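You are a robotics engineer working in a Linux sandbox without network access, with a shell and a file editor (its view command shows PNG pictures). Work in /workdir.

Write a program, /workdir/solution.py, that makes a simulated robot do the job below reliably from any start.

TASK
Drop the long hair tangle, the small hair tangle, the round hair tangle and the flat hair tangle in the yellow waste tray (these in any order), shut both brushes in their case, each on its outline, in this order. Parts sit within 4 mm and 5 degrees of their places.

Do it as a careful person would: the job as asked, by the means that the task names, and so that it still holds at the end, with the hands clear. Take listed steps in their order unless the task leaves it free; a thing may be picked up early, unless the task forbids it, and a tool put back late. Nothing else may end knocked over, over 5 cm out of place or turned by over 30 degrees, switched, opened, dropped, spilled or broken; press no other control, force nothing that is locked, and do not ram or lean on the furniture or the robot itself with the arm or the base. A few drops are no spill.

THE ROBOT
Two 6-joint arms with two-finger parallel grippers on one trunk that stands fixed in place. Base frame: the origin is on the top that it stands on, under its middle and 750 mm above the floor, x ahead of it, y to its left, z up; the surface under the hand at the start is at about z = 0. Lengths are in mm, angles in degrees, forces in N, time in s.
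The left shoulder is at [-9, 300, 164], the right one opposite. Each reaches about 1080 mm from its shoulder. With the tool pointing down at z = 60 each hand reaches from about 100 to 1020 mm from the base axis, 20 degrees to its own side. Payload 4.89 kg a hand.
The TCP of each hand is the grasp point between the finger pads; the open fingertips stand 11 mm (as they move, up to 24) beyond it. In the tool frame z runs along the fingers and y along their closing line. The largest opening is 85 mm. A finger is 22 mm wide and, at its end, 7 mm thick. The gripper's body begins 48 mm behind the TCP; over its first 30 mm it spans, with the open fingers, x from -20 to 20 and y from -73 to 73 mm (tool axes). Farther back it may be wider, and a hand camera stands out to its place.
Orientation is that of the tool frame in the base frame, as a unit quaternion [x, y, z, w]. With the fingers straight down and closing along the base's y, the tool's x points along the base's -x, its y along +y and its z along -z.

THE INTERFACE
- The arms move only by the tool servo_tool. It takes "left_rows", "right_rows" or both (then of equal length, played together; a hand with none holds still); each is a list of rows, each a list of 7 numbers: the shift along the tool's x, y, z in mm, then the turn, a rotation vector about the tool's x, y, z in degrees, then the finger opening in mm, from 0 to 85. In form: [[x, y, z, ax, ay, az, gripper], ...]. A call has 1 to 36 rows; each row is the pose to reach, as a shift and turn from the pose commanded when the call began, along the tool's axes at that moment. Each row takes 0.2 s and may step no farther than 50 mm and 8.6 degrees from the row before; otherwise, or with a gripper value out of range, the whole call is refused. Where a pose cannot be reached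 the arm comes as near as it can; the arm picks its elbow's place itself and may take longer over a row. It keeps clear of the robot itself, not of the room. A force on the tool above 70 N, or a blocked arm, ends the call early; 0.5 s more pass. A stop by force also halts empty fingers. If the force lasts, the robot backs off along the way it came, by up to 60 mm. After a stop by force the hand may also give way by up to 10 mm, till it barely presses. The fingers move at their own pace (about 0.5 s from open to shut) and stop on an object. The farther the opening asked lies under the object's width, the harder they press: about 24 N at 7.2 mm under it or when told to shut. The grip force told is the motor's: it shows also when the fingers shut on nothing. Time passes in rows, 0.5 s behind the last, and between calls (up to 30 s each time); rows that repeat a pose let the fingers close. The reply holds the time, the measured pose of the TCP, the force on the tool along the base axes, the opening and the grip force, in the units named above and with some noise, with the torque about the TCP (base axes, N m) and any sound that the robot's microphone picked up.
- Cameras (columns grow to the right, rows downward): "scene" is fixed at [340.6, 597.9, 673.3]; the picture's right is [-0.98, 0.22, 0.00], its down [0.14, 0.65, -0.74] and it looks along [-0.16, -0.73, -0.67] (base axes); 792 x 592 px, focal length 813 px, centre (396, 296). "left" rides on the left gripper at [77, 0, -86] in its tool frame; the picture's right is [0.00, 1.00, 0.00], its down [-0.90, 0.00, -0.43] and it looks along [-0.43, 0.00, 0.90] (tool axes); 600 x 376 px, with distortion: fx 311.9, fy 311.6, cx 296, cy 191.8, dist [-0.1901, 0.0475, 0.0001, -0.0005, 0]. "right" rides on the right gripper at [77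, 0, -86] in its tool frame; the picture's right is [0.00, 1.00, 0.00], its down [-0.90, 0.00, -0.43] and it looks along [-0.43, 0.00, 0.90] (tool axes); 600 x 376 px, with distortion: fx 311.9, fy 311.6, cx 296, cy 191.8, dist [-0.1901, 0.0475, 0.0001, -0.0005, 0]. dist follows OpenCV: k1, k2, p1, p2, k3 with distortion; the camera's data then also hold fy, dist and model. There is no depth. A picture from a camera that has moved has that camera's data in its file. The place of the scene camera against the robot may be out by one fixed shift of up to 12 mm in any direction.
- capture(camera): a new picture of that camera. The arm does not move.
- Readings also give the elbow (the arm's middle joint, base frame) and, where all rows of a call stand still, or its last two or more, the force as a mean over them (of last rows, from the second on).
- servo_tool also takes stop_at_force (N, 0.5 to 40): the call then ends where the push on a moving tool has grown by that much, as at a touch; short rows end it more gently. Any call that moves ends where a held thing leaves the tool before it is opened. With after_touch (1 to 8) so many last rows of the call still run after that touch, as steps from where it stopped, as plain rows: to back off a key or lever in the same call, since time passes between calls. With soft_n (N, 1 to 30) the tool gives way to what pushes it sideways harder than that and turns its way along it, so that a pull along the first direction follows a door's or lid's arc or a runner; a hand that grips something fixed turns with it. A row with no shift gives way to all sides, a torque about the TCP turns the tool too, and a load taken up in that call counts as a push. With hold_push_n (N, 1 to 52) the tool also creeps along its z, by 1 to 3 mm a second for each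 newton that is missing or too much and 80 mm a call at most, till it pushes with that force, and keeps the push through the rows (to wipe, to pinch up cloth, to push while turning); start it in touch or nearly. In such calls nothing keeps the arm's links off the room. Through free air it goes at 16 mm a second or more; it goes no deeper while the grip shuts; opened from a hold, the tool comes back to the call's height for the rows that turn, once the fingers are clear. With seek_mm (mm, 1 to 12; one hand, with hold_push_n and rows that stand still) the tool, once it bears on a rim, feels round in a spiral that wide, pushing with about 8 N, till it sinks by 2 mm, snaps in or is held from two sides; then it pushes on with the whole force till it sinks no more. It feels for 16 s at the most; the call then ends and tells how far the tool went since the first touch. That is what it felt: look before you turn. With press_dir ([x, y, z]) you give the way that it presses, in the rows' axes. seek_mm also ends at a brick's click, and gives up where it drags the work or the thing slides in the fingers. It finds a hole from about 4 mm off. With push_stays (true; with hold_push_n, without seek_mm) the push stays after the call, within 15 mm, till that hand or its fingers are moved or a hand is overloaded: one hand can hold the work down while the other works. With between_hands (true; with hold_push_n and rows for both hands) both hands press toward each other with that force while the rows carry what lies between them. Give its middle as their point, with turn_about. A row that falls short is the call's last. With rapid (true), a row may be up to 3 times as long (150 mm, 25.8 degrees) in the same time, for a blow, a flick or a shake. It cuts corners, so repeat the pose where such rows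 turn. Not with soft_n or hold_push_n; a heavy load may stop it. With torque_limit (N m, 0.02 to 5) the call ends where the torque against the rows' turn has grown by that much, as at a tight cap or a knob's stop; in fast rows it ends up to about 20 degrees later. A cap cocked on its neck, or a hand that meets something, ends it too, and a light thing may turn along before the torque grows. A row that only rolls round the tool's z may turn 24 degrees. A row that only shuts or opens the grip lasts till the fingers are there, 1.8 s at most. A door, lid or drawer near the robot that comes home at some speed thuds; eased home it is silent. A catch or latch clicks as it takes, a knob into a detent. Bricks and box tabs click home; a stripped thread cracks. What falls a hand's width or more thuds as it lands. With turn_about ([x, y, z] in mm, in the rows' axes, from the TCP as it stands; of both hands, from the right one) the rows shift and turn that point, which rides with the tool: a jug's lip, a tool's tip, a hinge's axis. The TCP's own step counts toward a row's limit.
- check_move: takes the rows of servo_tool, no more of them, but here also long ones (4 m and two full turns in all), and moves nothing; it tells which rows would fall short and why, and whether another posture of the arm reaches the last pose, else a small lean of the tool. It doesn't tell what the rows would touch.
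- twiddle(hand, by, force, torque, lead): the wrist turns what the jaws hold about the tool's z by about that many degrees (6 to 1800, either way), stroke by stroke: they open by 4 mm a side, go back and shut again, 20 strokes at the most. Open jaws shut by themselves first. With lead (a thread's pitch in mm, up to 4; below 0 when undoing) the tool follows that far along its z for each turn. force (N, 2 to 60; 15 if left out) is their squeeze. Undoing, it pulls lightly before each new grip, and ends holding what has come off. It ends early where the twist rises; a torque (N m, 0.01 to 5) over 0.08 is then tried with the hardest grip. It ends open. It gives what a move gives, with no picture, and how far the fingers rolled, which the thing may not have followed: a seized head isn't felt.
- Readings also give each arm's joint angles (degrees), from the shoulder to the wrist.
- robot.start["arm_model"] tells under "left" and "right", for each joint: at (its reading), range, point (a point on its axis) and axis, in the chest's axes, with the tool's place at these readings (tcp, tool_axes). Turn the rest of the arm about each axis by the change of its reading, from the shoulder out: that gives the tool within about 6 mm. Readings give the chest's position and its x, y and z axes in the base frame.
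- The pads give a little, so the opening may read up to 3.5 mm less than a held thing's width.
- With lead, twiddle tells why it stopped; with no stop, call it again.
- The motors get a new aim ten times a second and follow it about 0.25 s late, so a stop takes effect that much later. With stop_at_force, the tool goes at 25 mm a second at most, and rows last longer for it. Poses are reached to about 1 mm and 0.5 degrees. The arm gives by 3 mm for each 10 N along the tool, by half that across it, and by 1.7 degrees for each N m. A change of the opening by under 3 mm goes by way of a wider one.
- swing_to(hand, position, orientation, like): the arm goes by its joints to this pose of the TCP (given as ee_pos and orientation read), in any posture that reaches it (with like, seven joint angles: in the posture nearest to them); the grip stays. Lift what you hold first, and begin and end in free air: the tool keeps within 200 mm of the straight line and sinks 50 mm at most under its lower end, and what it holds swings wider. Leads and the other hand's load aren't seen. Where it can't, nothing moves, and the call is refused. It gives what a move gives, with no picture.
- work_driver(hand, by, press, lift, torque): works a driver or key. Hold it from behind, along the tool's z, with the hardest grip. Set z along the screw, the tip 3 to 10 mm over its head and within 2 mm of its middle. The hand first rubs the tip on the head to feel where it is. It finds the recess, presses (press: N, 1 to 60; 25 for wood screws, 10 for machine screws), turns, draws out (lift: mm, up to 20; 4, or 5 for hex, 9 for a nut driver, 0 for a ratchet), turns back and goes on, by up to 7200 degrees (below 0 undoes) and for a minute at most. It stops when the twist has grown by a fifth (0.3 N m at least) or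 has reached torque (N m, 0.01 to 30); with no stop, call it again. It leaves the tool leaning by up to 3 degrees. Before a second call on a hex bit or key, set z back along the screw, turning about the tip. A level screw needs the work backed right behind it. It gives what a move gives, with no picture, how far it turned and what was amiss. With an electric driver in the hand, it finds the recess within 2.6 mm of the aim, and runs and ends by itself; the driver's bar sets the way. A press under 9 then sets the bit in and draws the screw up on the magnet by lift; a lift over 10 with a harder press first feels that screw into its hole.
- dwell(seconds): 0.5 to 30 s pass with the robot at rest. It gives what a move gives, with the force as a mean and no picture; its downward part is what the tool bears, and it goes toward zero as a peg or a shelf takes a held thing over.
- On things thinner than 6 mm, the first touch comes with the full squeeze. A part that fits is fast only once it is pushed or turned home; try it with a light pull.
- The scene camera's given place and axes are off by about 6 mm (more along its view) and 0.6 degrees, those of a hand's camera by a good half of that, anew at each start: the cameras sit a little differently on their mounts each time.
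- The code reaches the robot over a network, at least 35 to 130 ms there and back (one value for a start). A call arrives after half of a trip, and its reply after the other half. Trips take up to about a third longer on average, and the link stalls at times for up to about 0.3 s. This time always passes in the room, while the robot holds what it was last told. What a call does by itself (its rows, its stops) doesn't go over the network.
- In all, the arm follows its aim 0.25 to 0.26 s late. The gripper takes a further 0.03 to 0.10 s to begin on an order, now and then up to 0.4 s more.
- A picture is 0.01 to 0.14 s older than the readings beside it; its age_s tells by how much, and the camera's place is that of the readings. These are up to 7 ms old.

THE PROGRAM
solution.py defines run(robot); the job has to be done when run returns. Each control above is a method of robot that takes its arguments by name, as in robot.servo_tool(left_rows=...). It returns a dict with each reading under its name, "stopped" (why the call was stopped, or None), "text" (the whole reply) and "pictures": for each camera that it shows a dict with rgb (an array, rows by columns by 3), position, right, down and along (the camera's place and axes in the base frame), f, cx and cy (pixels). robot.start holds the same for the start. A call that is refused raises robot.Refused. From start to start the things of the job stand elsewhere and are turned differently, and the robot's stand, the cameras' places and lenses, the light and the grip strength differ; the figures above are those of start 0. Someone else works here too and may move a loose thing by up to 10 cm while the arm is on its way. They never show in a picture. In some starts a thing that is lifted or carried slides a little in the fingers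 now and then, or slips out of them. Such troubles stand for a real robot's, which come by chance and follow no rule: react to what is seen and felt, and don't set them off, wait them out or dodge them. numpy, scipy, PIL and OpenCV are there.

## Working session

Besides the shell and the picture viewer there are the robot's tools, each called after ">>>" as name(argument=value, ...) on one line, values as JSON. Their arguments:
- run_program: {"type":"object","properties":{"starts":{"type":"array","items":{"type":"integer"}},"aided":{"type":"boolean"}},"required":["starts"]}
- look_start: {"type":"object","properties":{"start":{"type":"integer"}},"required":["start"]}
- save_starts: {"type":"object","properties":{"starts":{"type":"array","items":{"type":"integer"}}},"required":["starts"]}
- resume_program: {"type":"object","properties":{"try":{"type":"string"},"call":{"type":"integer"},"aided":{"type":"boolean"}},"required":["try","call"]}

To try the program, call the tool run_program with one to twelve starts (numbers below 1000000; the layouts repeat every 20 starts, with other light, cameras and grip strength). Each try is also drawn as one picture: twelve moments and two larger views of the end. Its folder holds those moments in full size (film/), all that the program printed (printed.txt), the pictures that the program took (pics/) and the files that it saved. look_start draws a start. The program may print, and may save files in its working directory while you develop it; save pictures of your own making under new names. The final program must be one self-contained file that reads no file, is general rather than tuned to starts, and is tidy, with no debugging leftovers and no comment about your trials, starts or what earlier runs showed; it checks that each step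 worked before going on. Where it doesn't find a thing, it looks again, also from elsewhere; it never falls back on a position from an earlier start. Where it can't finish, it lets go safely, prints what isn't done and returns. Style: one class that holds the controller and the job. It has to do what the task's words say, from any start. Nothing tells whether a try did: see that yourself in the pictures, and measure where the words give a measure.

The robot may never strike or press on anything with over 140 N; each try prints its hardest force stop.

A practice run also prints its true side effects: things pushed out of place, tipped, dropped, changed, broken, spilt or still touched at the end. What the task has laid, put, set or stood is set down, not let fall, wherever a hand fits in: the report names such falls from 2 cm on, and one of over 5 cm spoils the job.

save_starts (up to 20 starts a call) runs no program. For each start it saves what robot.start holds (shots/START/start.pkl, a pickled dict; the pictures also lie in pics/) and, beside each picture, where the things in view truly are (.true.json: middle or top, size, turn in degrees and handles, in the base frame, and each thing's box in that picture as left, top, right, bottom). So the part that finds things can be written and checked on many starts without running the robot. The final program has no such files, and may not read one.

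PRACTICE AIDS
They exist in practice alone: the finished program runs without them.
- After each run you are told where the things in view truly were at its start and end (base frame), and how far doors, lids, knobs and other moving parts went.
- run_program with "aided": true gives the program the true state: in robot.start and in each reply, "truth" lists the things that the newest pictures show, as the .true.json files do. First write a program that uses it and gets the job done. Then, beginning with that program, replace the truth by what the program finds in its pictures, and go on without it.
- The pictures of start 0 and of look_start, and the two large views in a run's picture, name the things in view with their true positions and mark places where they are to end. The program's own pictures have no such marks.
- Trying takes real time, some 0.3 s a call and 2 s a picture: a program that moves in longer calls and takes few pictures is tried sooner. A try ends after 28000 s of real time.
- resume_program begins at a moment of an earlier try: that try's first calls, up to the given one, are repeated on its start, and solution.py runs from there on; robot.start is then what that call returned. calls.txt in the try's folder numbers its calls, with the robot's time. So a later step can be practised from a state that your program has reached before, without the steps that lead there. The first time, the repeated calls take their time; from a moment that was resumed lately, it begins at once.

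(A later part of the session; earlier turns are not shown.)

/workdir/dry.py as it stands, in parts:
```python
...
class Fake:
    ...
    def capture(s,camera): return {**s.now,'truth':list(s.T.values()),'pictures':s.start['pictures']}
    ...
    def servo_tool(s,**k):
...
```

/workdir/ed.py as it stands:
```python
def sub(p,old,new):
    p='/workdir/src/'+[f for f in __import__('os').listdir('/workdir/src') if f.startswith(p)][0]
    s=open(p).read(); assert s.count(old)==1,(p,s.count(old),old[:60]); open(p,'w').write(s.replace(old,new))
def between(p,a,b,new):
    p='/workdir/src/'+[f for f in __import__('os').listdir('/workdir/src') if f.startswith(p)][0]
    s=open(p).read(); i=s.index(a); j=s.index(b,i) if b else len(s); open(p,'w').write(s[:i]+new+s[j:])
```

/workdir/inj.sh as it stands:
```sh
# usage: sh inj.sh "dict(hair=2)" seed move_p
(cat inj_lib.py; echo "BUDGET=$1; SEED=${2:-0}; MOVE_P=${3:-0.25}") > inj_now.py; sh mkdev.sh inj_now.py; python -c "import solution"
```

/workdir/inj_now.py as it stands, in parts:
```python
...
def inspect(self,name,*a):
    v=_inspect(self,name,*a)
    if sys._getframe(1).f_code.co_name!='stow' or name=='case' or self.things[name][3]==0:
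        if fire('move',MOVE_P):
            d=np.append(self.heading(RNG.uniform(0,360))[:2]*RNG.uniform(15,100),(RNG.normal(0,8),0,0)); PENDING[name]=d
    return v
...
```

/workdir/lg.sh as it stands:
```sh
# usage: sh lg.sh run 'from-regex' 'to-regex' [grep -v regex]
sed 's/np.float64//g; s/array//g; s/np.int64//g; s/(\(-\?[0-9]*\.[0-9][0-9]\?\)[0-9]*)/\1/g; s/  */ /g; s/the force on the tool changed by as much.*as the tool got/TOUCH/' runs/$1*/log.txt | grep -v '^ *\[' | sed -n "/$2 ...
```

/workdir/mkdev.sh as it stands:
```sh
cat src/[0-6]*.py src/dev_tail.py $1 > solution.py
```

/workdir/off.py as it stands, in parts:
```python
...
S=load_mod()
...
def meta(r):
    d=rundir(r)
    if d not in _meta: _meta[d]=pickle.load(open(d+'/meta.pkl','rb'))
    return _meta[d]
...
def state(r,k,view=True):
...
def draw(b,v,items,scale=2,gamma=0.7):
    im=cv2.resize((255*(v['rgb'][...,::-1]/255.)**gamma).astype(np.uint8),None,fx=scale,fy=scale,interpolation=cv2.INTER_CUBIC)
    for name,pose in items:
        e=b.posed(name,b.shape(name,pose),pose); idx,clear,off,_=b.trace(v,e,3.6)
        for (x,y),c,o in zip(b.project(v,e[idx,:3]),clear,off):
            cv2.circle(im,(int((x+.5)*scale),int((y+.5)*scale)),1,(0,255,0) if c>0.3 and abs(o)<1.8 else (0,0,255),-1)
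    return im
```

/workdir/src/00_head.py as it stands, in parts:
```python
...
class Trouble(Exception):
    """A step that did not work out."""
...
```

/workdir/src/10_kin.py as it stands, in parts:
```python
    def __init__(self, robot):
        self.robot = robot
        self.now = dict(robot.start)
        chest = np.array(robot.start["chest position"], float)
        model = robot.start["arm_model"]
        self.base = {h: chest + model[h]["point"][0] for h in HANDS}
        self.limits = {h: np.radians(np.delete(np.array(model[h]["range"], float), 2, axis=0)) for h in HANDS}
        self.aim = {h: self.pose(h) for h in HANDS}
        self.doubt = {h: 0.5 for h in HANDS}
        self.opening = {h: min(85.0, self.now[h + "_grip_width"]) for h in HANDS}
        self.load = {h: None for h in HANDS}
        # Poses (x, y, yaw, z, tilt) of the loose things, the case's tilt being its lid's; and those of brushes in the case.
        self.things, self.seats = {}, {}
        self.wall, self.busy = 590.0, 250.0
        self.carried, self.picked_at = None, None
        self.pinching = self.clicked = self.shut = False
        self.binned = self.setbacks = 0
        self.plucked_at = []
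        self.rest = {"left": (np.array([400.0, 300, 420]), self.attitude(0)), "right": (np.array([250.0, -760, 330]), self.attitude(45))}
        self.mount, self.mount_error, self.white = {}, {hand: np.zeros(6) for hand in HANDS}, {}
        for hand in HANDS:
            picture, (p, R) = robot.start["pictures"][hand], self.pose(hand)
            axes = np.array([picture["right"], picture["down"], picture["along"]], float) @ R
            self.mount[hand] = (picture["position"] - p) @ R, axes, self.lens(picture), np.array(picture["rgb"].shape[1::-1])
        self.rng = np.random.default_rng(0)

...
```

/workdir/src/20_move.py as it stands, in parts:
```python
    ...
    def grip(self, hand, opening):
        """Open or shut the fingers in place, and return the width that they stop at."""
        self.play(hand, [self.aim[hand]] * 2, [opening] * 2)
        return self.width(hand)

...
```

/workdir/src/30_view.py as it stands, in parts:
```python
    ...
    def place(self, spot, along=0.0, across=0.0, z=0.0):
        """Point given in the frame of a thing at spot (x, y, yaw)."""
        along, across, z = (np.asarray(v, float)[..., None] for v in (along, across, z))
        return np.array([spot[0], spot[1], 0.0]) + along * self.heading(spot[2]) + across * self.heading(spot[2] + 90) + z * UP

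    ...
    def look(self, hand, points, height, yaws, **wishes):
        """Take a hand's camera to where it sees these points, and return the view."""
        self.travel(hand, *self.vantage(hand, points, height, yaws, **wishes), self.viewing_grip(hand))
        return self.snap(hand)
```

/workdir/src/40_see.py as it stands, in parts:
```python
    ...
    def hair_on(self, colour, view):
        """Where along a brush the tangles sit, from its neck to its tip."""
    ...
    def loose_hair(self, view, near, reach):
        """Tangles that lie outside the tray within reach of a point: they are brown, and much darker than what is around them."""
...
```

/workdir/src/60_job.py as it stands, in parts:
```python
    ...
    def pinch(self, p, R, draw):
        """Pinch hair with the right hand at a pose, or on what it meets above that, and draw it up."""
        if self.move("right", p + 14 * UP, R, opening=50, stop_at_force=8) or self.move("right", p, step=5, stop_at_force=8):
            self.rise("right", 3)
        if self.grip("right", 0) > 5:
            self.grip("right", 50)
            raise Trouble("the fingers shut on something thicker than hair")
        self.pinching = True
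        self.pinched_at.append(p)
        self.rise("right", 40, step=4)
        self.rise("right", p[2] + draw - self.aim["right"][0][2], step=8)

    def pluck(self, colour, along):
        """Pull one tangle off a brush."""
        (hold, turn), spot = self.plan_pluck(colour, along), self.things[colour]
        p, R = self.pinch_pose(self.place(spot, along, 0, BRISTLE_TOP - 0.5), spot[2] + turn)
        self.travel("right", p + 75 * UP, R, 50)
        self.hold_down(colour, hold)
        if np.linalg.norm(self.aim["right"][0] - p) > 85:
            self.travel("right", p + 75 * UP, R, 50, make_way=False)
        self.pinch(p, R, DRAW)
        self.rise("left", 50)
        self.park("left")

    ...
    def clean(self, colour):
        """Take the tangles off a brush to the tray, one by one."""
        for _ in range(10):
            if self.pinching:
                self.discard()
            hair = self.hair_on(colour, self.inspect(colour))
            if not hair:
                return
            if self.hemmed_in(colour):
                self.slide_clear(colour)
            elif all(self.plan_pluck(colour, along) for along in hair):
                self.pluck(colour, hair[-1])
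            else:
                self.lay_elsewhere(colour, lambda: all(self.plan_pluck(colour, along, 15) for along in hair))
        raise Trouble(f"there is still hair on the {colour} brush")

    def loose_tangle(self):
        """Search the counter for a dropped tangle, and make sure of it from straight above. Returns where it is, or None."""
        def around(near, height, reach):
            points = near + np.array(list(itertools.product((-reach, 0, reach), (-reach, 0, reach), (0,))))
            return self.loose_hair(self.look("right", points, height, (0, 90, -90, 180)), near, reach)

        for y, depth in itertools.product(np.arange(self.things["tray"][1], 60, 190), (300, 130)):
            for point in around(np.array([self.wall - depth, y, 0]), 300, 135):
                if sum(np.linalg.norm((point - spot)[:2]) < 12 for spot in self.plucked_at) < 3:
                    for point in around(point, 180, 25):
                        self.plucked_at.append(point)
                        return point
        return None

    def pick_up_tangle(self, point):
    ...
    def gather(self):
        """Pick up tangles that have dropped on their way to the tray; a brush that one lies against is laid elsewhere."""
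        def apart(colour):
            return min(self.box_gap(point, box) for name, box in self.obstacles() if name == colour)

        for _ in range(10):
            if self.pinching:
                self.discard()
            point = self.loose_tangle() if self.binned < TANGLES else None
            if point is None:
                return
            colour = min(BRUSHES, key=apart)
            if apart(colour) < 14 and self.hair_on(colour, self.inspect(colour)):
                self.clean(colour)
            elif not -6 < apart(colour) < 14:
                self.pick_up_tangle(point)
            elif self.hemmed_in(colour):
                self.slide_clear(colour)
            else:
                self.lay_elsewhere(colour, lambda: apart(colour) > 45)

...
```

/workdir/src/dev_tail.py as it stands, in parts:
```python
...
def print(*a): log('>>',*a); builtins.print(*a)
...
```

```bash
cd /workdir; python - <<'E'
from ed import *
sub('10','self.plucked_at = []','self.pinched_at = []')
sub('60','''    def pluck(self, colour, along):''','''    def worth_pinching(self, point):
        """What still looks like hair after several pinches is left alone."""
        return sum(np.linalg.norm((point - spot)[:2]) < 12 for spot in self.pinched_at) < 4

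    def hair_to_pluck(self, colour):
        """Look at a brush, and return where along it there are tangles to pluck."""
        alongs = self.hair_on(colour, self.inspect(colour))
        return [along for along in alongs if self.worth_pinching(self.place(self.things[colour], along))]

    def pluck(self, colour, along):''')
sub('60','''            hair = self.hair_on(colour, self.inspect(colour))
            if not hair:''','''            hair = self.hair_to_pluck(colour)
            if not hair:''')
sub('60','''self.hair_on(colour, self.inspect(colour)):
                self.clean(colour)''','''self.hair_to_pluck(colour):
                self.clean(colour)''')
sub('60','''            for point in around(np.array([self.wall - depth, y, 0]), 300, 135):
                if sum(np.linalg.norm((point - spot)[:2]) < 12 for spot in self.plucked_at) < 3:
                    for point in around(point, 180, 25):
                        self.plucked_at.append(point)
                        return point
        return None
''','''            for point in around(np.array([self.wall - depth, y, 0]), 300, 135):
                for tangle in around(point, 180, 25):
                    return tangle
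        return None
''')
sub('60','''            return self.loose_hair(self.look("right", points, height, (0, 90, -90, 180)), near, reach)
''','''            view = self.look("right", points, height, (0, 90, -90, 180))
            return filter(self.worth_pinching, self.loose_hair(view, near, reach))
''')
sub('60','''        if self.grip("right", 0) > 5:
            self.grip("right", 50)
            raise Trouble("the fingers shut on something thicker than hair")
        self.pinching = True
        self.pinched_at.append(p)
''','''        self.pinched_at.append(p)
        if self.grip("right", 0) > 5:
            self.grip("right", 50)
            raise Trouble("the fingers shut on something thicker than hair")
        self.pinching = True
''')
E
cat v/troute.txt; ps aux | grep troute | head
```

```text
agent     6733  0.0  0.0   7696  3236 ?        S    00:49   0:00 timeout 1500 python troute.py
agent     6840  0.0  0.0   4320  2656 ?        S    01:03   0:00 grep troute
```

```bash
cd /workdir && pkill -f troute; cat > solution.py <<'E'
import numpy as np
def run(robot):
    def go(d,n):
        d=np.array([-d[0],d[1],-d[2]],float)
        r=robot.servo_tool(left_rows=[[*map(float,d*k/n),0,0,0,0] for k in range(1,n+1)]); print(r['left_ee_pos'],r['left_wrist_force'],r['stopped'])
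    go([-80,-470,-290],20); go([0,0,-89],10); go([130,0,0],16); go([-10,0,80],8)
E
```

```text
(no output)
```

>>> resume_program(try="025_start60005", call=62)

```text
start 60005: the program ran to its end; ended at 168 s after 4 calls; force stops 0; side effects: none; picture: runs/032_start60005/film.png
truly, at the start (base frame, mm): long hair tangle middle [358.0, -526.0, 32.0]; waste tray top [432.0, -685.0, 4.0], turned -115.0 degrees; small hair tangle middle [399.0, -537.0, 32.0]; round hair tangle middle [433.0, -388.0, 32.0]; flat hair tangle middle [394.0, -396.0, 32.0]; brush case middle [284.0, -186.0, 12.0], turned -28.0 degrees; mint hairbrush middle [354.0, -399.0, 14.0], turned 7.0 degrees; pink hairbrush middle [313.0, -524.0, 14.0], turned -8.0 degrees; yellow waste tray middle [432.0, -685.0, 18.0], turned -115.0 degrees; old toothbrush middle [260.0, 115.0, 8.0], turned -10.0 degrees; lilac hairbrush middle [306.0, 260.0, 14.0], turned 3.0 degrees
truly, at the end (base frame, mm): long hair tangle middle [358.0, -526.0, 32.0]; waste tray top [432.0, -685.0, 4.0], turned -115.0 degrees; small hair tangle middle [399.0, -537.0, 32.0]; round hair tangle middle [426.0, -512.0, 5.0]; flat hair tangle middle [395.0, -396.0, 32.0]; brush case middle [381.0, -184.0, 12.0], turned -15.0 degrees; mint hairbrush middle [354.0, -399.0, 14.0], turned 7.0 degrees; pink hairbrush middle [313.0, -524.0, 14.0], turned -8.0 degrees; yellow waste tray middle [432.0, -685.0, 18.0], turned -115.0 degrees; brush case lid middle [223.0, -141.0, 15.0], turned to 176.0 degrees (shut 0.0, open 176.0); old toothbrush middle [260.0, 115.0, 8.0], turned -10.0 degrees
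truly, parts that move: brush case lid turns from 0 (shut) to 176 (open) degrees: 176 at the start, 176 to 176 on the way, 176 at the end
[320.0, -170.3, 128.6] [0.8, -0.1, -1.3] None
[321.0, -170.9, 39.7] [-0.8, -1.0, 0.6] None
[449.7, -170.6, 40.0] [0.2, -0.5, -0.2] None
[440.2, -170.4, 120.1] [-0.1, 0.1, -0.1] None
```

```bash
cd /workdir && cat > solution.py <<'E'
import numpy as np
def run(robot):
    def go(d,n):
        d=np.array([-d[0],d[1],-d[2]],float)
        r=robot.servo_tool(left_rows=[[*map(float,d*k/n),0,0,0,0] for k in range(1,n+1)]); c=robot.capture(camera='scene')
        print(r['clock'],r['left_ee_pos'],r['left_wrist_force'],[(x['centre'],x['yaw']) for x in c['truth'] if x.get('name')=='brush case'])
    go([-80,-470,-290],20)
    for _ in range(4): go([0,0,-15],2)
E
```

```text
(no output)
```

>>> resume_program(try="025_start60005", call=62, aided=true)

```text
start 60005: the program ran to its end; ended at 164 s after 10 calls; force stops 0; side effects: none; picture: runs/033_start60005/film.png
truly, at the start (base frame, mm): long hair tangle middle [358.0, -526.0, 32.0]; waste tray top [432.0, -685.0, 4.0], turned -115.0 degrees; small hair tangle middle [399.0, -537.0, 32.0]; round hair tangle middle [433.0, -388.0, 32.0]; flat hair tangle middle [394.0, -396.0, 32.0]; brush case middle [284.0, -186.0, 12.0], turned -28.0 degrees; mint hairbrush middle [354.0, -399.0, 14.0], turned 7.0 degrees; pink hairbrush middle [313.0, -524.0, 14.0], turned -8.0 degrees; yellow waste tray middle [432.0, -685.0, 18.0], turned -115.0 degrees; old toothbrush middle [260.0, 115.0, 8.0], turned -10.0 degrees; lilac hairbrush middle [306.0, 260.0, 14.0], turned 3.0 degrees
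truly, at the end (base frame, mm): long hair tangle middle [358.0, -526.0, 32.0]; waste tray top [432.0, -685.0, 4.0], turned -115.0 degrees; small hair tangle middle [399.0, -537.0, 32.0]; round hair tangle middle [426.0, -512.0, 5.0]; flat hair tangle middle [395.0, -396.0, 32.0]; brush case middle [378.0, -183.0, 12.0], turned -15.0 degrees; mint hairbrush middle [354.0, -399.0, 14.0], turned 7.0 degrees; pink hairbrush middle [313.0, -524.0, 14.0], turned -8.0 degrees; brush case lid middle [219.0, -141.0, 15.0], turned to 176.0 degrees (shut 0.0, open 176.0); yellow waste tray middle [432.0, -685.0, 18.0], turned -115.0 degrees; old toothbrush middle [260.0, 115.0, 8.0], turned -10.0 degrees; brush-cleaning rake middle [251.0, 180.0, 7.0], turned 10.0 degrees; lilac hairbrush middle [306.0, 260.0, 14.0], turned 3.0 degrees
truly, parts that move: spray bottle trigger turns from 0 (shut) to 20 (open) degrees: -0 at the start, -0 to -0 on the way, -0 at the end; hair dryer switch slides from 0 (shut) to 24 (open) mm: -0 at the start, -0 to -0 on the way, -0 at the end; brush case lid turns from 0 (shut) to 176 (open) degrees: 176 at the start, 176 to 176 on the way, 176 at the end
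159.3 [320.5, -170.7, 127.8] [0.8, -0.3, 0.5] [([284.0, -186.0, 12.0], -28.0)]
160.4 [320.1, -170.9, 113.7] [0.3, 0.2, -0.3] [([284.0, -186.0, 12.0], -28.0)]
161.5 [319.9, -171.0, 98.5] [0.0, 0.0, 0.1] [([284.0, -186.0, 12.0], -28.0)]
162.6 [320.2, -171.6, 83.4] [-0.4, 0.2, -0.1] [([284.0, -186.0, 12.0], -28.0)]
163.7 [320.0, -170.8, 69.1] [-0.2, -0.2, -0.2] [([371.0, -183.0, 12.0], -16.0)]
```

```bash
cd /workdir && timeout 570 python dry2.py 0 0
```

```text
0 s0  t 359 cpu 27 route 3.3 least (22, 'carry') sto sto | ok 
1 s0  t 350 cpu 25 route 1.4 least (22, 'carry') sto sto | ok 
2 s0  t 353 cpu 32 route 5.7 least (22, 'carry') sto sto | ok 
3 s0  t 338 cpu 23 route 0.1 least (22, 'carry') sto sto | ok 
4 s0  t 412 cpu 115 route 0.1 least (22, 'carry') lay lay sto sto | ok 
5 s0  t 385 cpu 56 route 10.2 least (22, 'carry') lay sto sto | ok 
6 s0  t 361 cpu 21 route 0.1 least (22, 'carry') sto sto | ok 
7 s0  t 375 cpu 49 route 0.1 least (22, 'carry') lay sto sto | ok 
8 s0  t 368 cpu 36 route 0.5 least (22, 'carry') lay sto sto | ok 
9 s0  t 361 cpu 27 route 2.1 least (22, 'carry') sto sto | ok 
10 s0  t 374 cpu 26 route 1.5 least (22, 'carry') sto sto | ok 
11 s0  t 385 cpu 52 route 1.2 least (22, 'carry') lay sto sto | ok 
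12 s0  t 357 cpu 20 route 1.8 least (22, 'carry') sto sto | ok 
13 s0  t 375 cpu 37 route 4.0 least (22, 'carry') sli sto sto | ok 
14 s0  t 353 cpu 17 route 0.1 least (22, 'carry') sto sto | ok 
15 s0  t 346 cpu 25 route 2.2 least (22, 'carry') sto sto | ok 
16 s0  t 354 cpu 25 route 4.4 least (22, 'carry') sto sto | ok 
17 s0  t 370 cpu 34 route 0.1 least (22, 'carry') lay sto sto | ok 
18 s0  t 358 cpu 24 route 0.1 least (22, 'carry') sto sto | ok 
19 s0  t 352 cpu 23 route 0.1 least (22, 'carry') sto sto | ok 
```

```bash
cd /workdir && cp -r src src_v3 && (timeout 3000 python dry2.py 1 1,2 > v/dry_move.txt 2>&1 &) ; sh inj.sh "dict(brush=2,lid=1,click=1)" 0 0
```

```text
(no output)
```

>>> run_program(starts=[60001,60006,60012,60016])

```text
start 60001: the program ran to its end; ended at 545 s after 228 calls; force stops 0; side effects: none; picture: runs/034_start60001/film.png
truly, at the start (base frame, mm): long hair tangle middle [353.0, -530.0, 32.0]; waste tray top [473.0, -690.0, 4.0], turned -112.0 degrees; small hair tangle middle [390.0, -551.0, 32.0]; round hair tangle middle [508.0, -387.0, 32.0]; flat hair tangle middle [468.0, -389.0, 32.0]; brush case middle [458.0, -193.0, 12.0], turned -48.0 degrees; mint hairbrush middle [428.0, -386.0, 14.0], turned -1.0 degrees; pink hairbrush middle [310.0, -516.0, 14.0], turned -23.0 degrees; brush case lid middle [350.0, -71.0, 15.0], turned to 176.0 degrees (shut 0.0, open 176.0); yellow waste tray middle [473.0, -690.0, 18.0], turned -112.0 degrees
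truly, at the end (base frame, mm): long hair tangle middle [437.0, -695.0, 9.0]; waste tray top [473.0, -690.0, 4.0], turned -112.0 degrees; small hair tangle middle [525.0, -668.0, 8.0]; round hair tangle middle [499.0, -726.0, 9.0]; flat hair tangle middle [454.0, -653.0, 8.0]; brush case middle [462.0, -193.0, 12.0], turned -48.0 degrees; mint hairbrush middle [441.0, -166.0, 19.0], turned 42.0 degrees; pink hairbrush middle [485.0, -219.0, 19.0], turned 42.0 degrees; spray bottle trigger middle [403.0, 595.0, 225.0], turned to -0.0 degrees (shut 0.0, open 20.0); plastic cup middle [405.0, 350.0, 50.0], turned -90.0 degrees; yellow waste tray middle [473.0, -690.0, 18.0], turned -112.0 degrees; lilac hairbrush middle [306.0, 260.0, 14.0], turned 3.0 degrees; hair dryer switch middle [438.0, 496.0, 44.0], slid to -0.0 (shut 0.0, open 24.0); sponge middle [250.0, 350.0, 16.0]; hair dryer middle [467.0, 462.0, 35.0], turned -90.0 degrees; spray bottle middle [440.0, 595.0, 135.0], turned 0.0 degrees
truly, parts that move: brush case lid turns from 0 (shut) to 176 (open) degrees: 176 at the start, -0 to 176 on the way, -0 at the end; spray bottle trigger turns from 0 (shut) to 20 (open) degrees: -0 at the start, -0 to -0 on the way, -0 at the end; hair dryer switch slides from 0 (shut) to 24 (open) mm: -0 at the start, -0 to -0 on the way, -0 at the end
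INJ mint dropped at 0.77 [ 429. -225.   77.]
Setback: injected: held thing left.
INJ mint dropped at 0.6 [ 424. -342.   83.]
Setback: injected: held thing left.
INJ lid left at 17
The job is done.
seats [array([ 0.1, -0.4,  0.2]), array([ 1.3,  2. , -0.2])]

start 60006: the program ran to its end; ended at 646 s after 261 calls; force stops 0; side effects: none; picture: runs/034_start60006/film.png
truly, at the start (base frame, mm): long hair tangle middle [520.0, -489.0, 32.0]; waste tray top [319.0, -610.0, 4.0], turned -91.0 degrees; small hair tangle middle [562.0, -499.0, 32.0]; round hair tangle middle [456.0, -319.0, 32.0]; flat hair tangle middle [417.0, -312.0, 32.0]; brush case middle [425.0, -105.0, 12.0], turned -106.0 degrees; mint hairbrush middle [378.0, -301.0, 14.0], turned -14.0 degrees; pink hairbrush middle [475.0, -488.0, 14.0], turned -7.0 degrees; brush case lid middle [471.0, 53.0, 15.0], turned to 176.0 degrees (shut 0.0, open 176.0); yellow waste tray middle [319.0, -610.0, 18.0], turned -91.0 degrees; old toothbrush middle [260.0, 165.0, 8.0], turned -10.0 degrees
truly, at the end (base frame, mm): long hair tangle middle [287.0, -631.0, 9.0]; waste tray top [319.0, -610.0, 4.0], turned -91.0 degrees; small hair tangle middle [358.0, -575.0, 8.0]; round hair tangle middle [353.0, -633.0, 9.0]; flat hair tangle middle [301.0, -598.0, 8.0]; brush case middle [426.0, -108.0, 12.0], turned -106.0 degrees; yellow waste tray middle [319.0, -610.0, 18.0], turned -91.0 degrees; plastic cup middle [405.0, 400.0, 50.0], turned -90.0 degrees; lilac hairbrush middle [306.0, 310.0, 14.0], turned 3.0 degrees; sponge middle [250.0, 400.0, 16.0]; brush-cleaning rake middle [251.0, 230.0, 7.0], turned 10.0 degrees
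truly, parts that move: brush case lid turns from 0 (shut) to 176 (open) degrees: 176 at the start, -0 to 176 on the way, -0 at the end; top right table drawer slides from 0 (shut) to 344 (open) mm: 0 at the start, 0 to 0 on the way, 0 at the end; hair dryer switch slides from 0 (shut) to 24 (open) mm: -0 at the start, -0 to -0 on the way, -0 at the end
INJ mint dropped at 0.89 [425. -95.  77.]
Setback: injected: held thing left.
Setback: the lid is not where it was.
Setback: the lid is not where it was.
INJ lid left at 131
Setback: the lid is not where it was.
Setback: the lid is not where it was.
INJ click unheard
The job is done.
seats [array([ 1. , -0.3,  0.3]), array([-0.1, -1.4,  0.8])]

start 60012: the program ran to its end; ended at 530 s after 208 calls; force stops 0; side effects: none; picture: runs/034_start60012/film.png
truly, at the start (base frame, mm): long hair tangle middle [419.0, -553.0, 32.0]; waste tray top [451.0, -706.0, 4.0], turned -102.0 degrees; small hair tangle middle [462.0, -554.0, 32.0]; round hair tangle middle [504.0, -419.0, 32.0]; flat hair tangle middle [467.0, -432.0, 32.0]; brush case middle [413.0, -225.0, 12.0], turned -65.0 degrees; mint hairbrush middle [427.0, -441.0, 14.0], turned 15.0 degrees; pink hairbrush middle [375.0, -563.0, 14.0], turned 6.0 degrees; brush case lid middle [343.0, -76.0, 15.0], turned to 176.0 degrees (shut 0.0, open 176.0); old toothbrush middle [260.0, 65.0, 8.0], turned -10.0 degrees; brush-cleaning rake middle [251.0, 130.0, 7.0], turned 10.0 degrees; yellow waste tray middle [451.0, -706.0, 18.0], turned -102.0 degrees; lilac hairbrush middle [306.0, 210.0, 14.0], turned 3.0 degrees; plastic cup middle [405.0, 300.0, 50.0], turned -90.0 degrees
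truly, at the end (base frame, mm): long hair tangle middle [414.0, -718.0, 9.0]; waste tray top [451.0, -706.0, 4.0], turned -102.0 degrees; small hair tangle middle [491.0, -679.0, 8.0]; round hair tangle middle [481.0, -739.0, 9.0]; flat hair tangle middle [421.0, -673.0, 8.0]; brush case middle [413.0, -225.0, 12.0], turned -65.0 degrees; mint hairbrush middle [82.0, -987.0, -373.0], turned 45.0 degrees; pink hairbrush middle [375.0, -564.0, 14.0], turned 6.0 degrees; plastic cup middle [405.0, 300.0, 50.0], turned -90.0 degrees; yellow waste tray middle [451.0, -706.0, 18.0], turned -102.0 degrees; hair dryer switch middle [438.0, 446.0, 44.0], slid to -0.0 (shut 0.0, open 24.0); spray bottle middle [440.0, 545.0, 135.0], turned 0.0 degrees; hair dryer middle [467.0, 412.0, 35.0], turned -90.0 degrees; lilac hairbrush middle [306.0, 210.0, 14.0], turned 3.0 degrees; sponge middle [250.0, 300.0, 16.0]
truly, parts that move: brush case lid turns from 0 (shut) to 176 (open) degrees: 176 at the start, 176 to 176 on the way, 176 at the end; hair dryer switch slides from 0 (shut) to 24 (open) mm: -0 at the start, -0 to -0 on the way, -0 at the end; spray bottle trigger turns from 0 (shut) to 20 (open) degrees: -0 at the start, -0 to -0 on the way, -0 at the end
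INJ mint dropped at 0.46 [ 399. -333.   76.]
Setback: injected: held thing left.
Setback: missed the mint brush.
Setback: could not find: mint.
Setback: could not find: mint.
Setback: could not find: mint.
Giving up: too many setbacks.
Not done: the mint brush is not on its outline; the pink brush is not on its outline; the case is not shut.
seats []

start 60016: the program ran to its end; ended at 643 s after 229 calls; force stops 0; side effects: none; picture: runs/034_start60016/film.png
truly, at the start (base frame, mm): long hair tangle middle [456.0, -470.0, 32.0]; waste tray top [435.0, -629.0, 4.0], turned -102.0 degrees; small hair tangle middle [499.0, -472.0, 32.0]; round hair tangle middle [418.0, -362.0, 32.0]; flat hair tangle middle [380.0, -372.0, 32.0]; brush case middle [384.0, -175.0, 12.0], turned -83.0 degrees; mint hairbrush middle [340.0, -377.0, 14.0], turned 10.0 degrees; pink hairbrush middle [412.0, -478.0, 14.0], turned 4.0 degrees; yellow waste tray middle [435.0, -629.0, 18.0], turned -102.0 degrees; brush case lid middle [364.0, -12.0, 15.0], turned to 176.0 degrees (shut 0.0, open 176.0)
truly, at the end (base frame, mm): long hair tangle middle [403.0, -642.0, 9.0]; waste tray top [435.0, -629.0, 4.0], turned -102.0 degrees; small hair tangle middle [485.0, -605.0, 8.0]; round hair tangle middle [465.0, -658.0, 12.0]; flat hair tangle middle [408.0, -600.0, 8.0]; brush case middle [385.0, -180.0, 12.0], turned -83.0 degrees; mint hairbrush middle [379.0, -143.0, 20.0], turned 7.0 degrees; pink hairbrush middle [412.0, -480.0, 14.0], turned 3.0 degrees; plastic cup middle [405.0, 400.0, 50.0], turned -90.0 degrees; yellow waste tray middle [435.0, -629.0, 18.0], turned -102.0 degrees; lilac hairbrush middle [306.0, 310.0, 14.0], turned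 3.0 degrees; sponge middle [250.0, 400.0, 16.0]; brush-cleaning rake middle [251.0, 230.0, 7.0], turned 10.0 degrees
truly, parts that move: brush case lid turns from 0 (shut) to 176 (open) degrees: 176 at the start, 176 to 176 on the way, 176 at the end; top right table drawer slides from 0 (shut) to 344 (open) mm: 0 at the start, 0 to 0 on the way, 0 at the end
INJ mint dropped at 0.57 [ 347. -229.   77.]
Setback: injected: held thing left.
INJ mint dropped at 0.67 [ 367. -199.   77.]
Setback: injected: held thing left.
Setback: found no better place for the mint brush.
Setback: found no better place for the mint brush.
Setback: found no better place for the mint brush.
Giving up: too many setbacks.
Not done: the mint brush is not on its outline; the pink brush is not on its outline; the case is not shut.
seats []
```

```bash
cd /workdir && sh lg.sh 034_start60012 'injected' 'could not' | head -40; echo -----; sh lg.sh 034_start60016 'dropped at 0.67' 'no better' | head -50; echo ----; sh lg.sh 034_start60006 'swing_lid' 'zzz' 'search|survey|play|grip' | head -70
```

```text
 ! carry injected: held thing left {'left': (0.0, [401.0, 299.4, 417.9]), 'right': (0.2, [397.6, -333.8, 78.6])}
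 ! stow injected: held thing left {'left': (0.0, [401.0, 299.4, 417.9]), 'right': (0.2, [397.6, -333.8, 78.6])}
>> Setback: injected: held thing left.
313 back_off
 grip right -> 11.8
316 survey
 pic 30 left survey
 pic 31 right survey
 pic 32 right survey
 search case -> [(412.0, -224.0, (-64))]
 search tray -> [(456.0, -708.0, (-104)), (456.0, -708.0, (-168)), (468.0, -712.0, (-24))]
 search mint -> [(404.0, -340.0, (32)), (280.0, -408.0, (-152)), (380.0, -356.0, (-152))]
 search pink -> [(376.0, -564.0, (4)), (235.99, -580.0, (-172)), (348.0, -564.0, (-176)), (504.0, -556.0, (0))]
332 stow mint
332 inspect mint
 pic 33 right stow/inspect/inspect
 fit mint -> (([ 402.83, -336.26, 32.07, 0. , 0. ]), 199, 0.52)
 search mint -> [(404.0, -336.0, (36)), (280.0, -396.0, (-160)), (380.0, -352.0, (-156))]
 fit mint -> (([ 402.69, -336.02, 32.23, 0. , 0. ]), 199, 0.55)
 fit mint -> (([ 407.85, -344. , 26.12, 4.83, 2.72]), 139, 0.41)
 fit mint -> (([ 277.8 , -395.58, 197.17, 0. , 0. ]), 199, 0.29)
 fit mint -> (([ 379.89, -357.55, 206.55, 0. , 0. ]), 199, 0.64)
 fit mint -> (([ 382.39, -356.57, 208.03, 16.53, -15.15]), 139, 0.33)
 fit mint -> (([ 402.81, -336.23, 32.09, 0. , 0. ]), 199, 0.52)
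 fit mint -> (([ 407.93, -344.16, 26.01, 4.86, 2.75]), 139, 0.40)
 pic 34 right stow/inspect/inspect
 fit mint -> (([ 379.3 , -357.33, 207.48, 0. , 0. ]), 199, 0.62)
 search mint -> [(407.88, -341.54, (28)), (283.88, -409.54, (-152))]
 fit mint -> (([ 402.98, -337.46, 31.52, 0. , 0. ]), 199, 0.63)
 fit mint -> (([ 406.99, -344.75, 26.03, 3.61, 2.51]), 139, 0.52)
 fit mint -> (([ 280.31, -405.37, 206.21, 0. , 0. ]), 199, 0.34)
 fit mint -> (([ 379.2 , -357.13, 207.75, 0. , 0. ]), 199, 0.64)
349 slide_clear mint
 pic 35 right stow/slide_clear/take_hold
 fit mint -> (([ 378.6 , -357.56, 207.64, 0. , 0. ]), 88, 0.72)
 agree (88, 0.80)
 unmoved mint -> True
 play stow/slide_clear/take_hold/move right None off [0.09 0.94 0.42] w 58.0 
 grip right -> 35.4
 ! slide_clear missed the mint brush {'left': (85.1, [402.5, 299.7, 420.5]), 'right': (35.4, [328.5, -382.9, 26.4])}
-----
>> INJ mint dropped at 0.67 [ 367. -199. 77.]
 ! carry injected: held thing left {'left': (85.1, [401.3, 299.3, 419.4]), 'right': (0.0, [367.5, -198.5, 76.5])}
 ! stow injected: held thing left {'left': (85.1, [401.3, 299.3, 419.4]), 'right': (0.0, [367.5, -198.5, 76.5])}
>> Setback: injected: held thing left.
399 back_off
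 grip right -> 12.2
402 survey
 pic 38 left survey
 pic 39 right survey
 pic 40 right survey
 search case -> [(388.0, -176.0, (-80))]
 search tray -> [(440.0, -632.0, (-100))]
 search mint -> [(380.0, -200.0, (4)), (232.0, -216.0, (-172)), (348.0, -204.0, (-176))]
 search pink -> [(412.0, -480.0, (4)), (268.0, -484.0, (-180)), (528.0, -468.0, (8)), (380.0, -484.0, (-176))]
419 stow mint
419 inspect mint
 pic 41 right stow/inspect/inspect
 fit mint -> (([ 378.41, -206.9 , 3.46, 4. , 0. ]), 139, 0.46)
 search mint -> [(380.0, -204.0, (8)), (236.0, -232.0, (-164))]
 fit mint -> (([ 378.42, -206.91, 3.45, 4. , 0. ]), 139, 0.46)
 fit mint -> (([ 380.05, -206.27, 3.96, 17.85, -5.72]), 139, 0.72)
 fit mint -> (([ 237.69, -233.55, -164.99, 0. , 0. ]), 199, 0.25)
 fit mint -> (([ 243.9 , -212.07, -179.72, 34.92, -4.86]), 139, 0.34)
 fit mint -> (([ 378.41, -206.91, 3.44, 4. , 0. ]), 139, 0.46)
 fit mint -> (([ 380.04, -206.28, 3.94, 17.85, -5.72]), 139, 0.73)
431 inspect case left
 pic 42 left stow/inspect/inspect
 fit case -> (([ 385.14, -174.47, -82.83, 0. , 176. ]), 636, 0.80)
443 carry mint [ 380.77 -139.74 7.17 4. 0. ] ('left', 0, 12, -13.0)
 pic 43 left stow/carry/take_hold
 fit mint -> (([ 378.87, -205.46, 3.85, 17.85, -5.72]), 119, 0.68)
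 agree (118, 0.73)
 unmoved mint -> True
 play stow/carry/take_hold/move left None off [ 0.19 -0.38 -0.48] w 35.2 
 grip left -> 20.2
 pic 44 left stow/carry
 agree (226, 0.76)
 unmoved case -> True
 fit mint -> (([ 380.78, -140.17, 7.11, 49.47, 0. ]), 81, 0.81)
 landing_pose left -> (([ 363.29, -142.09, 31.43]), ([[-0.97, -0.12, 0.2 ],
 play stow/carry/move left stopped in row 12 (left hand): TOUCH off [0.51 0.49 7.07] w 20.2 
 grip left -> 32.1
463 inspect mint
 pic 45 right stow/inspect/inspect
 fit mint -> (([ 382.09, -140.54, 7.22, 4. , 0. ]), 139, 0.96)
 fit case -> (([ 383.63, -176.43, -82.81, 0. , 176. ]), 351, 0.95)
 relative [ 382.09 -140.54 7.22 4. 0. ] -> [2.96 0.8 0.03 4. 0. ]
472 inspect case right
 pic 46 right stow/inspect/inspect
 fit case -> (([ 383.85, -176.04, -83.18, 0. , 176. ]), 416, 0.95)
----
416 swing_lid 1 [82.0]
 pic 45 right shut_lid/swing_lid/swing_lid
 agree (82, 0.30)
 unmoved lid -> False
 ! swing_lid the lid is not where it was {'left': (85.3, [400.6, 298.4, 422.0]), 'right': (58.7, [507.1, 167.0, 89.1])}
>> Setback: the lid is not where it was.
421 back_off
444 inspect case
 pic 49 right shut_lid/inspect/inspect
 fit case -> (([ 424.94, -105.56, -106.56, 0. , 176. ]), 492, 0.99)
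451 swing_lid 1 [82.0]
 pic 50 left shut_lid/swing_lid/swing_lid
 agree (90, 0.34)
 unmoved lid -> False
 ! swing_lid the lid is not where it was {'left': (57.8, [506.1, 166.3, 90.6]), 'right': (85.3, [248.9, -760.0, 331.2])}
>> Setback: the lid is not where it was.
463 back_off
480 inspect case
 pic 54 right shut_lid/inspect/inspect
 fit case -> (([ 424.88, -105.53, -106.55, 0. , 176. ]), 492, 0.99)
>> INJ lid left at 131
486 swing_lid 1 [130.76171050335344]
 pic 55 right shut_lid/swing_lid/swing_lid
 agree (83, 0.28)
 unmoved lid -> False
 ! swing_lid the lid is not where it was {'left': (85.2, [400.2, 299.7, 420.9]), 'right': (58.6, [506.8, 165.9, 89.7])}
>> Setback: the lid is not where it was.
495 back_off
518 inspect case
 pic 59 right shut_lid/inspect/inspect
 fit case -> (([ 425.03, -105.55, -106.6 , 0. , 176. ]), 491, 0.99)
524 swing_lid 1 [82.0]
 pic 60 right shut_lid/swing_lid/swing_lid
 agree (81, 0.28)
 unmoved lid -> False
 ! swing_lid the lid is not where it was {'left': (85.2, [400.5, 298.7, 419.7]), 'right': (58.6, [507.4, 166.2, 88.8])}
>> Setback: the lid is not where it was.
535 back_off
558 inspect case
 pic 64 right shut_lid/inspect/inspect
 fit case -> (([ 425.22, -105.37, -106.55, 0. , 176. ]), 491, 0.99)
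565 swing_lid 1 [82.0]
 pic 65 left shut_lid/swing_lid/swing_lid
 agree (99, 0.63)
 unmoved lid -> True
591 inspect case
 pic 66 right shut_lid/inspect/inspect
 fit case -> (([ 426.18, -107.52, -106.56, 0. , 82.39]), 418, 0.98)
600 swing_lid -1 [0, 12, 25, 40]
 pic 67 right shut_lid/swing_lid/swing_lid
 agree (80, 0.62)
 unmoved lid -> True
>> INJ click unheard
619 inspect case
 pic 68 right shut_lid/inspect/inspect
 fit case -> (([ 427.18, -108.56, -106.58, 0. , 0. ]), 166, 0.97)
623 press_lid
 press_lid -> True
642 back_off
>> The job is done.
{'case': ([ 427.18, -108.56, -106.58, 0. , 0. ]), 'tray': ([ 320.25, -610.67, -90.62, 0. , 0. ])} {'pink': ([35.98, -0.28, 90.25, 4. , 0. ]), 'mint': ([-35.1 , -1.36, 90.78, 4. , 0. ])} {'le
```

```bash
cd /workdir && python - <<'E'
from off import *
ims=[]
for r,k,n in (('034_start60006',45,'lid'),('034_start60006',65,'lid'),('034_start60012',33,None),('034_start60012',35,'mint')):
    b,v=state(r,k); ims.append(draw(b,v,[(n,b.things['case' if n=='lid' else n])] if n else [],scale=1.3))
cv2.imwrite('v/a.png',np.vstack([np.hstack(ims[:2]),np.hstack(ims[2:])]))
E
cat v/dry_move.txt | cut -c1-250
```

```text
0 s1 mint [-53. -37. -18.] -> [ 195. -145.  -26.] t 385 cpu 31 route 0.9 least (22, 'carry') sli sto sto | ok 
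1 s1 pink [-26.  92.  15.] -> [ 282. -424.   -9.] t 389 cpu 37 route 1.0 least (22, 'carry') lay sto sto | ok 
2 s1 tray [-78. -47.  -8.] -> [ 206. -471.  -80.] t 199 cpu 21 route 7.5 least (43, 'discard')  | Setback: the right hand cannot reach into the tray. Giving up: too many setbacks. Not done: 3 of the tangles were not seen to land in the tray; the mint
3 s1 case [ 35. -43.  -8.] -> [364. -36. -16.] t 330 cpu 22 route 0.1 least (22, 'carry') sto sto | ok 
4 s1 case [-56. -72. -17.] -> [ 312. -247.  -93.] t 414 cpu 57 route 0.1 least (22, 'carry') lay lay sto sto | ok 
5 s1 case [55. -3.  0.] -> [ 337. -189.  -27.] t 385 cpu 46 route 7.7 least (22, 'carry') lay sto sto | ok 
6 s1 tray [54. 14. -1.] -> [ 374. -602.  -93.] t 366 cpu 14 route 0.1 least (22, 'carry') sto sto | ok 
7 s1 case [-74.  10.   9.] -> [ 246. -109. -127.] t 388 cpu 38 route 0.1 least (22, 'carry') lay sto sto | ok 
8 s1 pink [ 3. 54. -1.] -> [ 363. -398.   -1.] t 368 cpu 20 route 0.1 least (22, 'carry') lay sto sto | ok 
9 s1 tray [ 48. -73.  -7.] -> [ 364. -597. -127.] t 362 cpu 23 route 1.6 least (22, 'carry') sto sto | ok 
10 s1 tray [-85.  -7.   0.] -> [ 267. -403.  -92.] t 384 cpu 27 route 5.2 least (22, 'carry') sto sto | ok 
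11 s1 case [  6. -55.  12.] -> [ 333. -243. -134.] t 376 cpu 42 route 1.2 least (22, 'carry') lay sto sto | ok 
12 s1 case [ 50. -75. -19.] -> [ 462. -300.  -84.] t 353 cpu 21 route 4.3 least (22, 'carry') sto sto | ok 
13 s1 tray [ 87. -10. -12.] -> [ 523. -706. -128.] t 374 cpu 31 route 4.2 least (22, 'carry') sli sto sto | ok 
14 s1 case [45. 56.  8.] -> [ 448. -197.  -22.] t 357 cpu 17 route 0.1 least (22, 'carry') sto sto | ok 
15 s1 mint [-61. -47.  13.] -> [ 419. -235.    9.] t 368 cpu 34 route 3.5 least (22, 'carry') sli sto sto | ok 
16 s1 case [-80.  -4.  -8.] -> [ 305. -180.  -91.] t 349 cpu 23 route 4.4 least (11, 'swing_lid') sto sto | ok 
17 s1 pink [-65.  -5.   8.] -> [ 295. -565.   -0.] t 395 cpu 35 route 0.1 least (22, 'carry') lay lay sto sto | ok 
18 s1 pink [-51. -10.   7.] -> [ 357. -382.   15.] t 359 cpu 21 route 0.1 least (22, 'carry') sto sto | ok 
19 s1 tray [-10. -90. -14.] -> [ 410. -602. -126.] t 356 cpu 19 route 0.1 least (22, 'carry') sto sto | ok 
0 s2 mint [43. 37. -2.] -> [291. -71. -10.] t 383 cpu 30 route 1.5 least (22, 'carry') lay sto sto | ok 
1 s2 case [-72. -17.   4.] -> [ 386. -208.  -45.] t 355 cpu 22 route 1.8 least (22, 'carry') sto sto | ok 
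2 s2 tray [-57.   5.  -2.] -> [ 227. -419.  -74.] t 365 cpu 33 route 9.5 least (22, 'carry') sto sto | Setback: the right hand cannot reach into the tray. ok 
3 s2 case [ 72. -19. -19.] -> [402. -12. -27.] t 333 cpu 22 route 0.1 least (22, 'carry') sto sto | ok 
4 s2 tray [ 60.   4. -18.] -> [ 420. -740. -110.] t 407 cpu 87 route 0.1 least (22, 'carry') lay lay sto sto | ok 
5 s2 pink [-50.  28.  -1.] -> [ 262. -496.   -9.] t 380 cpu 29 route 0.3 least (22, 'carry') lay sto sto | ok 
6 s2 tray [-76.  64.  -7.] -> [ 244. -552.  -99.] t 372 cpu 17 route 0.1 least (22, 'carry') sto sto | ok 
7 s2 case [-69. -41.   1.] -> [ 252. -161. -135.] t 374 cpu 43 route 0.1 least (22, 'carry') lay sto sto | ok 
8 s2 pink [-25. -55.   2.] -> [ 335. -507.    2.] t 398 cpu 49 route 2.5 least (22, 'carry') lay lay sto sto | ok 
9 s2 mint [ 49. -18.  -8.] -> [ 301. -174.   -4.] t 356 cpu 20 route 0.1 least (22, 'carry') sto sto | ok 
10 s2 tray [ 89. -37.  15.] -> [ 441. -433.  -77.] t 377 cpu 22 route 1.4 least (22, 'carry') sto sto | ok 
11 s2 pink [64. 50.  7.] -> [ 480. -526.   11.] t 389 cpu 36 route 0.1 least (22, 'carry') lay sto sto | ok 
12 s2 tray [26. 51. 20.] -> [ 478. -657.  -84.] t 352 cpu 19 route 2.9 least (22, 'carry') sto sto | ok 
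13 s2 pink [-5. 52. 19.] -> [ 403. -468.   39.] t 127 cpu 52 route 0.1 least (48, 'look')  | Setback: found no way to slide the mint brush clear. Giving up: too many setbacks. Not done: 4 of the tangles were not seen to land in the tray; the mint bru
14 s2 tray [ 14. -78.   2.] -> [ 470. -794.  -62.] t 349 cpu 17 route 0.1 least (22, 'carry') sto sto | ok 
15 s2 pink [-53.  -8.  -2.] -> [ 267. -308.    2.] t 372 cpu 77 route 10.8 least (22, 'carry') lay sto sto | ok 
16 s2 case [54. 11. -6.] -> [ 439. -165.  -89.] t 353 cpu 19 route 2.0 least (11, 'swing_lid') sto sto | ok 
17 s2 tray [-75.  -3. -18.] -> [ 289. -695. -122.] t 374 cpu 26 route 0.1 least (22, 'carry') lay sto sto | ok 
18 s2 tray [-73. -52.   5.] -> [ 411. -560.  -71.] t 360 cpu 21 route 0.1 least (22, 'carry') sto sto | ok 
19 s2 case [73. 11. 14.] -> [428. -52. -99.] t 363 cpu 20 route 0.1 least (22, 'carry') sto sto | ok 
```

View /workdir/v/a.png

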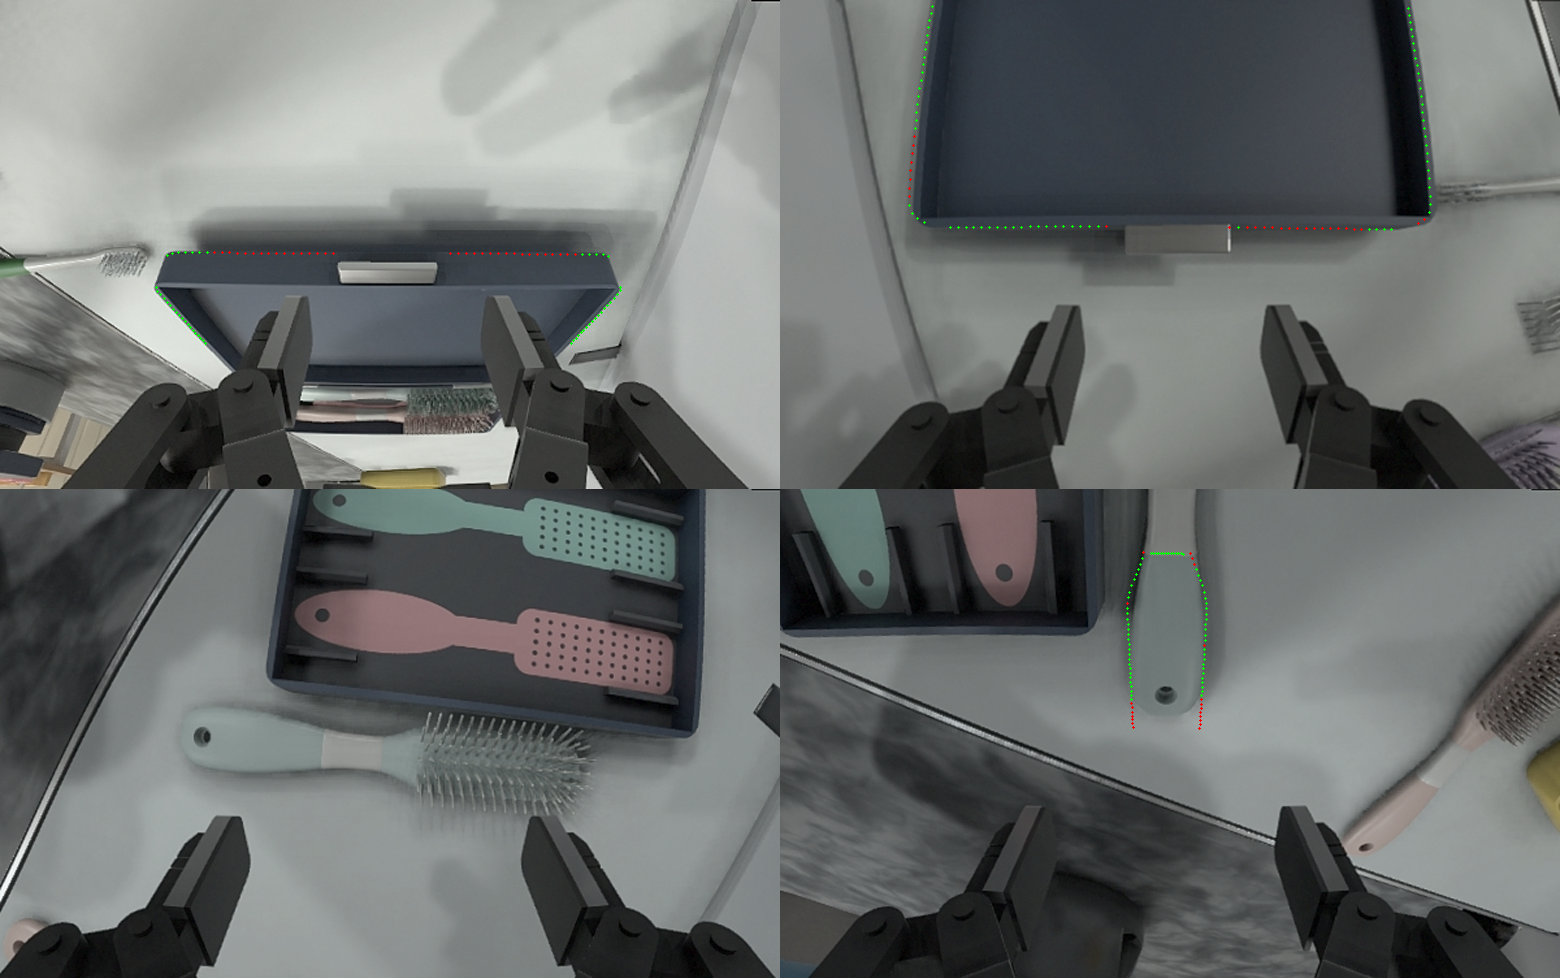

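```bash
cd /workdir && sh lg.sh 034_start60016 '^472 inspect' 'no better' 'agree|play|grip' | head -50; cat > thead.py <<'E'
import os; os.environ['OMP_NUM_THREADS']=os.environ['OPENBLAS_NUM_THREADS']='1'
from off import *
import re,sys
out=[]
for d in sorted(glob.glob('runs/0[23]*/meta.pkl')+glob.glob('runs/019*/meta.pkl')):
    d=os.path.dirname(d); L=open(d+'/log.txt').read().split('\n'); M=meta(d); name=None; n=0
    for l in L:
        m=re.match(r'\d+ inspect (\w+)',l)
        if m: name=m.group(1)
        m=re.match(r'\s+pic (\d+) \w+ (\S+)',l)
        if m and m.group(2).endswith('inspect') and name in S.BRUSHES:
            k=int(m.group(1))
            if k+1>=len(M) or n>14: continue
            n+=1; N=M[k+1]
            pose=N['things'].get(name)
            if pose is None:
                b,_=state(d,k+1,False); s=b.seats[name]; c=b.things['case']; pose=np.array([*b.place(c,s[0],s[1])[:2],c[2]+s[2],s[3],s[4]])
            out.append((d,k,name,pose))
pickle.dump(out,open('v/brushpics.pkl','wb')); print(len(out))
E
python thead.py
```

```text
472 inspect case right
 pic 46 right stow/inspect/inspect
 fit case -> (([ 383.85, -176.04, -83.18, 0. , 176. ]), 416, 0.95)
477 carry mint [ 379.7 -141.29 6.82 4. 0. ] ('right', 0, -12, -13.0)
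 pic 47 right stow/carry/take_hold
 fit mint -> (([ 381.91, -140.14, 7.14, 4. , 0. ]), 139, 0.95)
 unmoved mint -> True
 pic 48 right stow/carry
 unmoved case -> True
 fit mint -> (([ 381.71, -141.72, 6.32, 48.37, 0. ]), 100, 0.68)
 landing_pose right -> (([ 369.5 , -142.46, 31.43]), ([[-0.97, -0.13, -0.21],
496 inspect mint
 pic 49 right stow/inspect/inspect
 fit mint -> (([ 378.47, -144.12, 7.5 , 4. , 0. ]), 139, 0.96)
 fit case -> (([ 384.75, -181.62, -82.77, 0. , 176. ]), 354, 0.94)
 relative [ 378.47 -144.12 7.5 4. 0. ] -> [-1.5 2.99 0.27 4. 0. ]
500 lay_elsewhere mint
 ! lay_elsewhere found no better place for the mint brush {'left': (32.1, [399.2, 299.5, 419.1]), 'right': (85.3, [378.9, -104.3, 119.4])}
378
```

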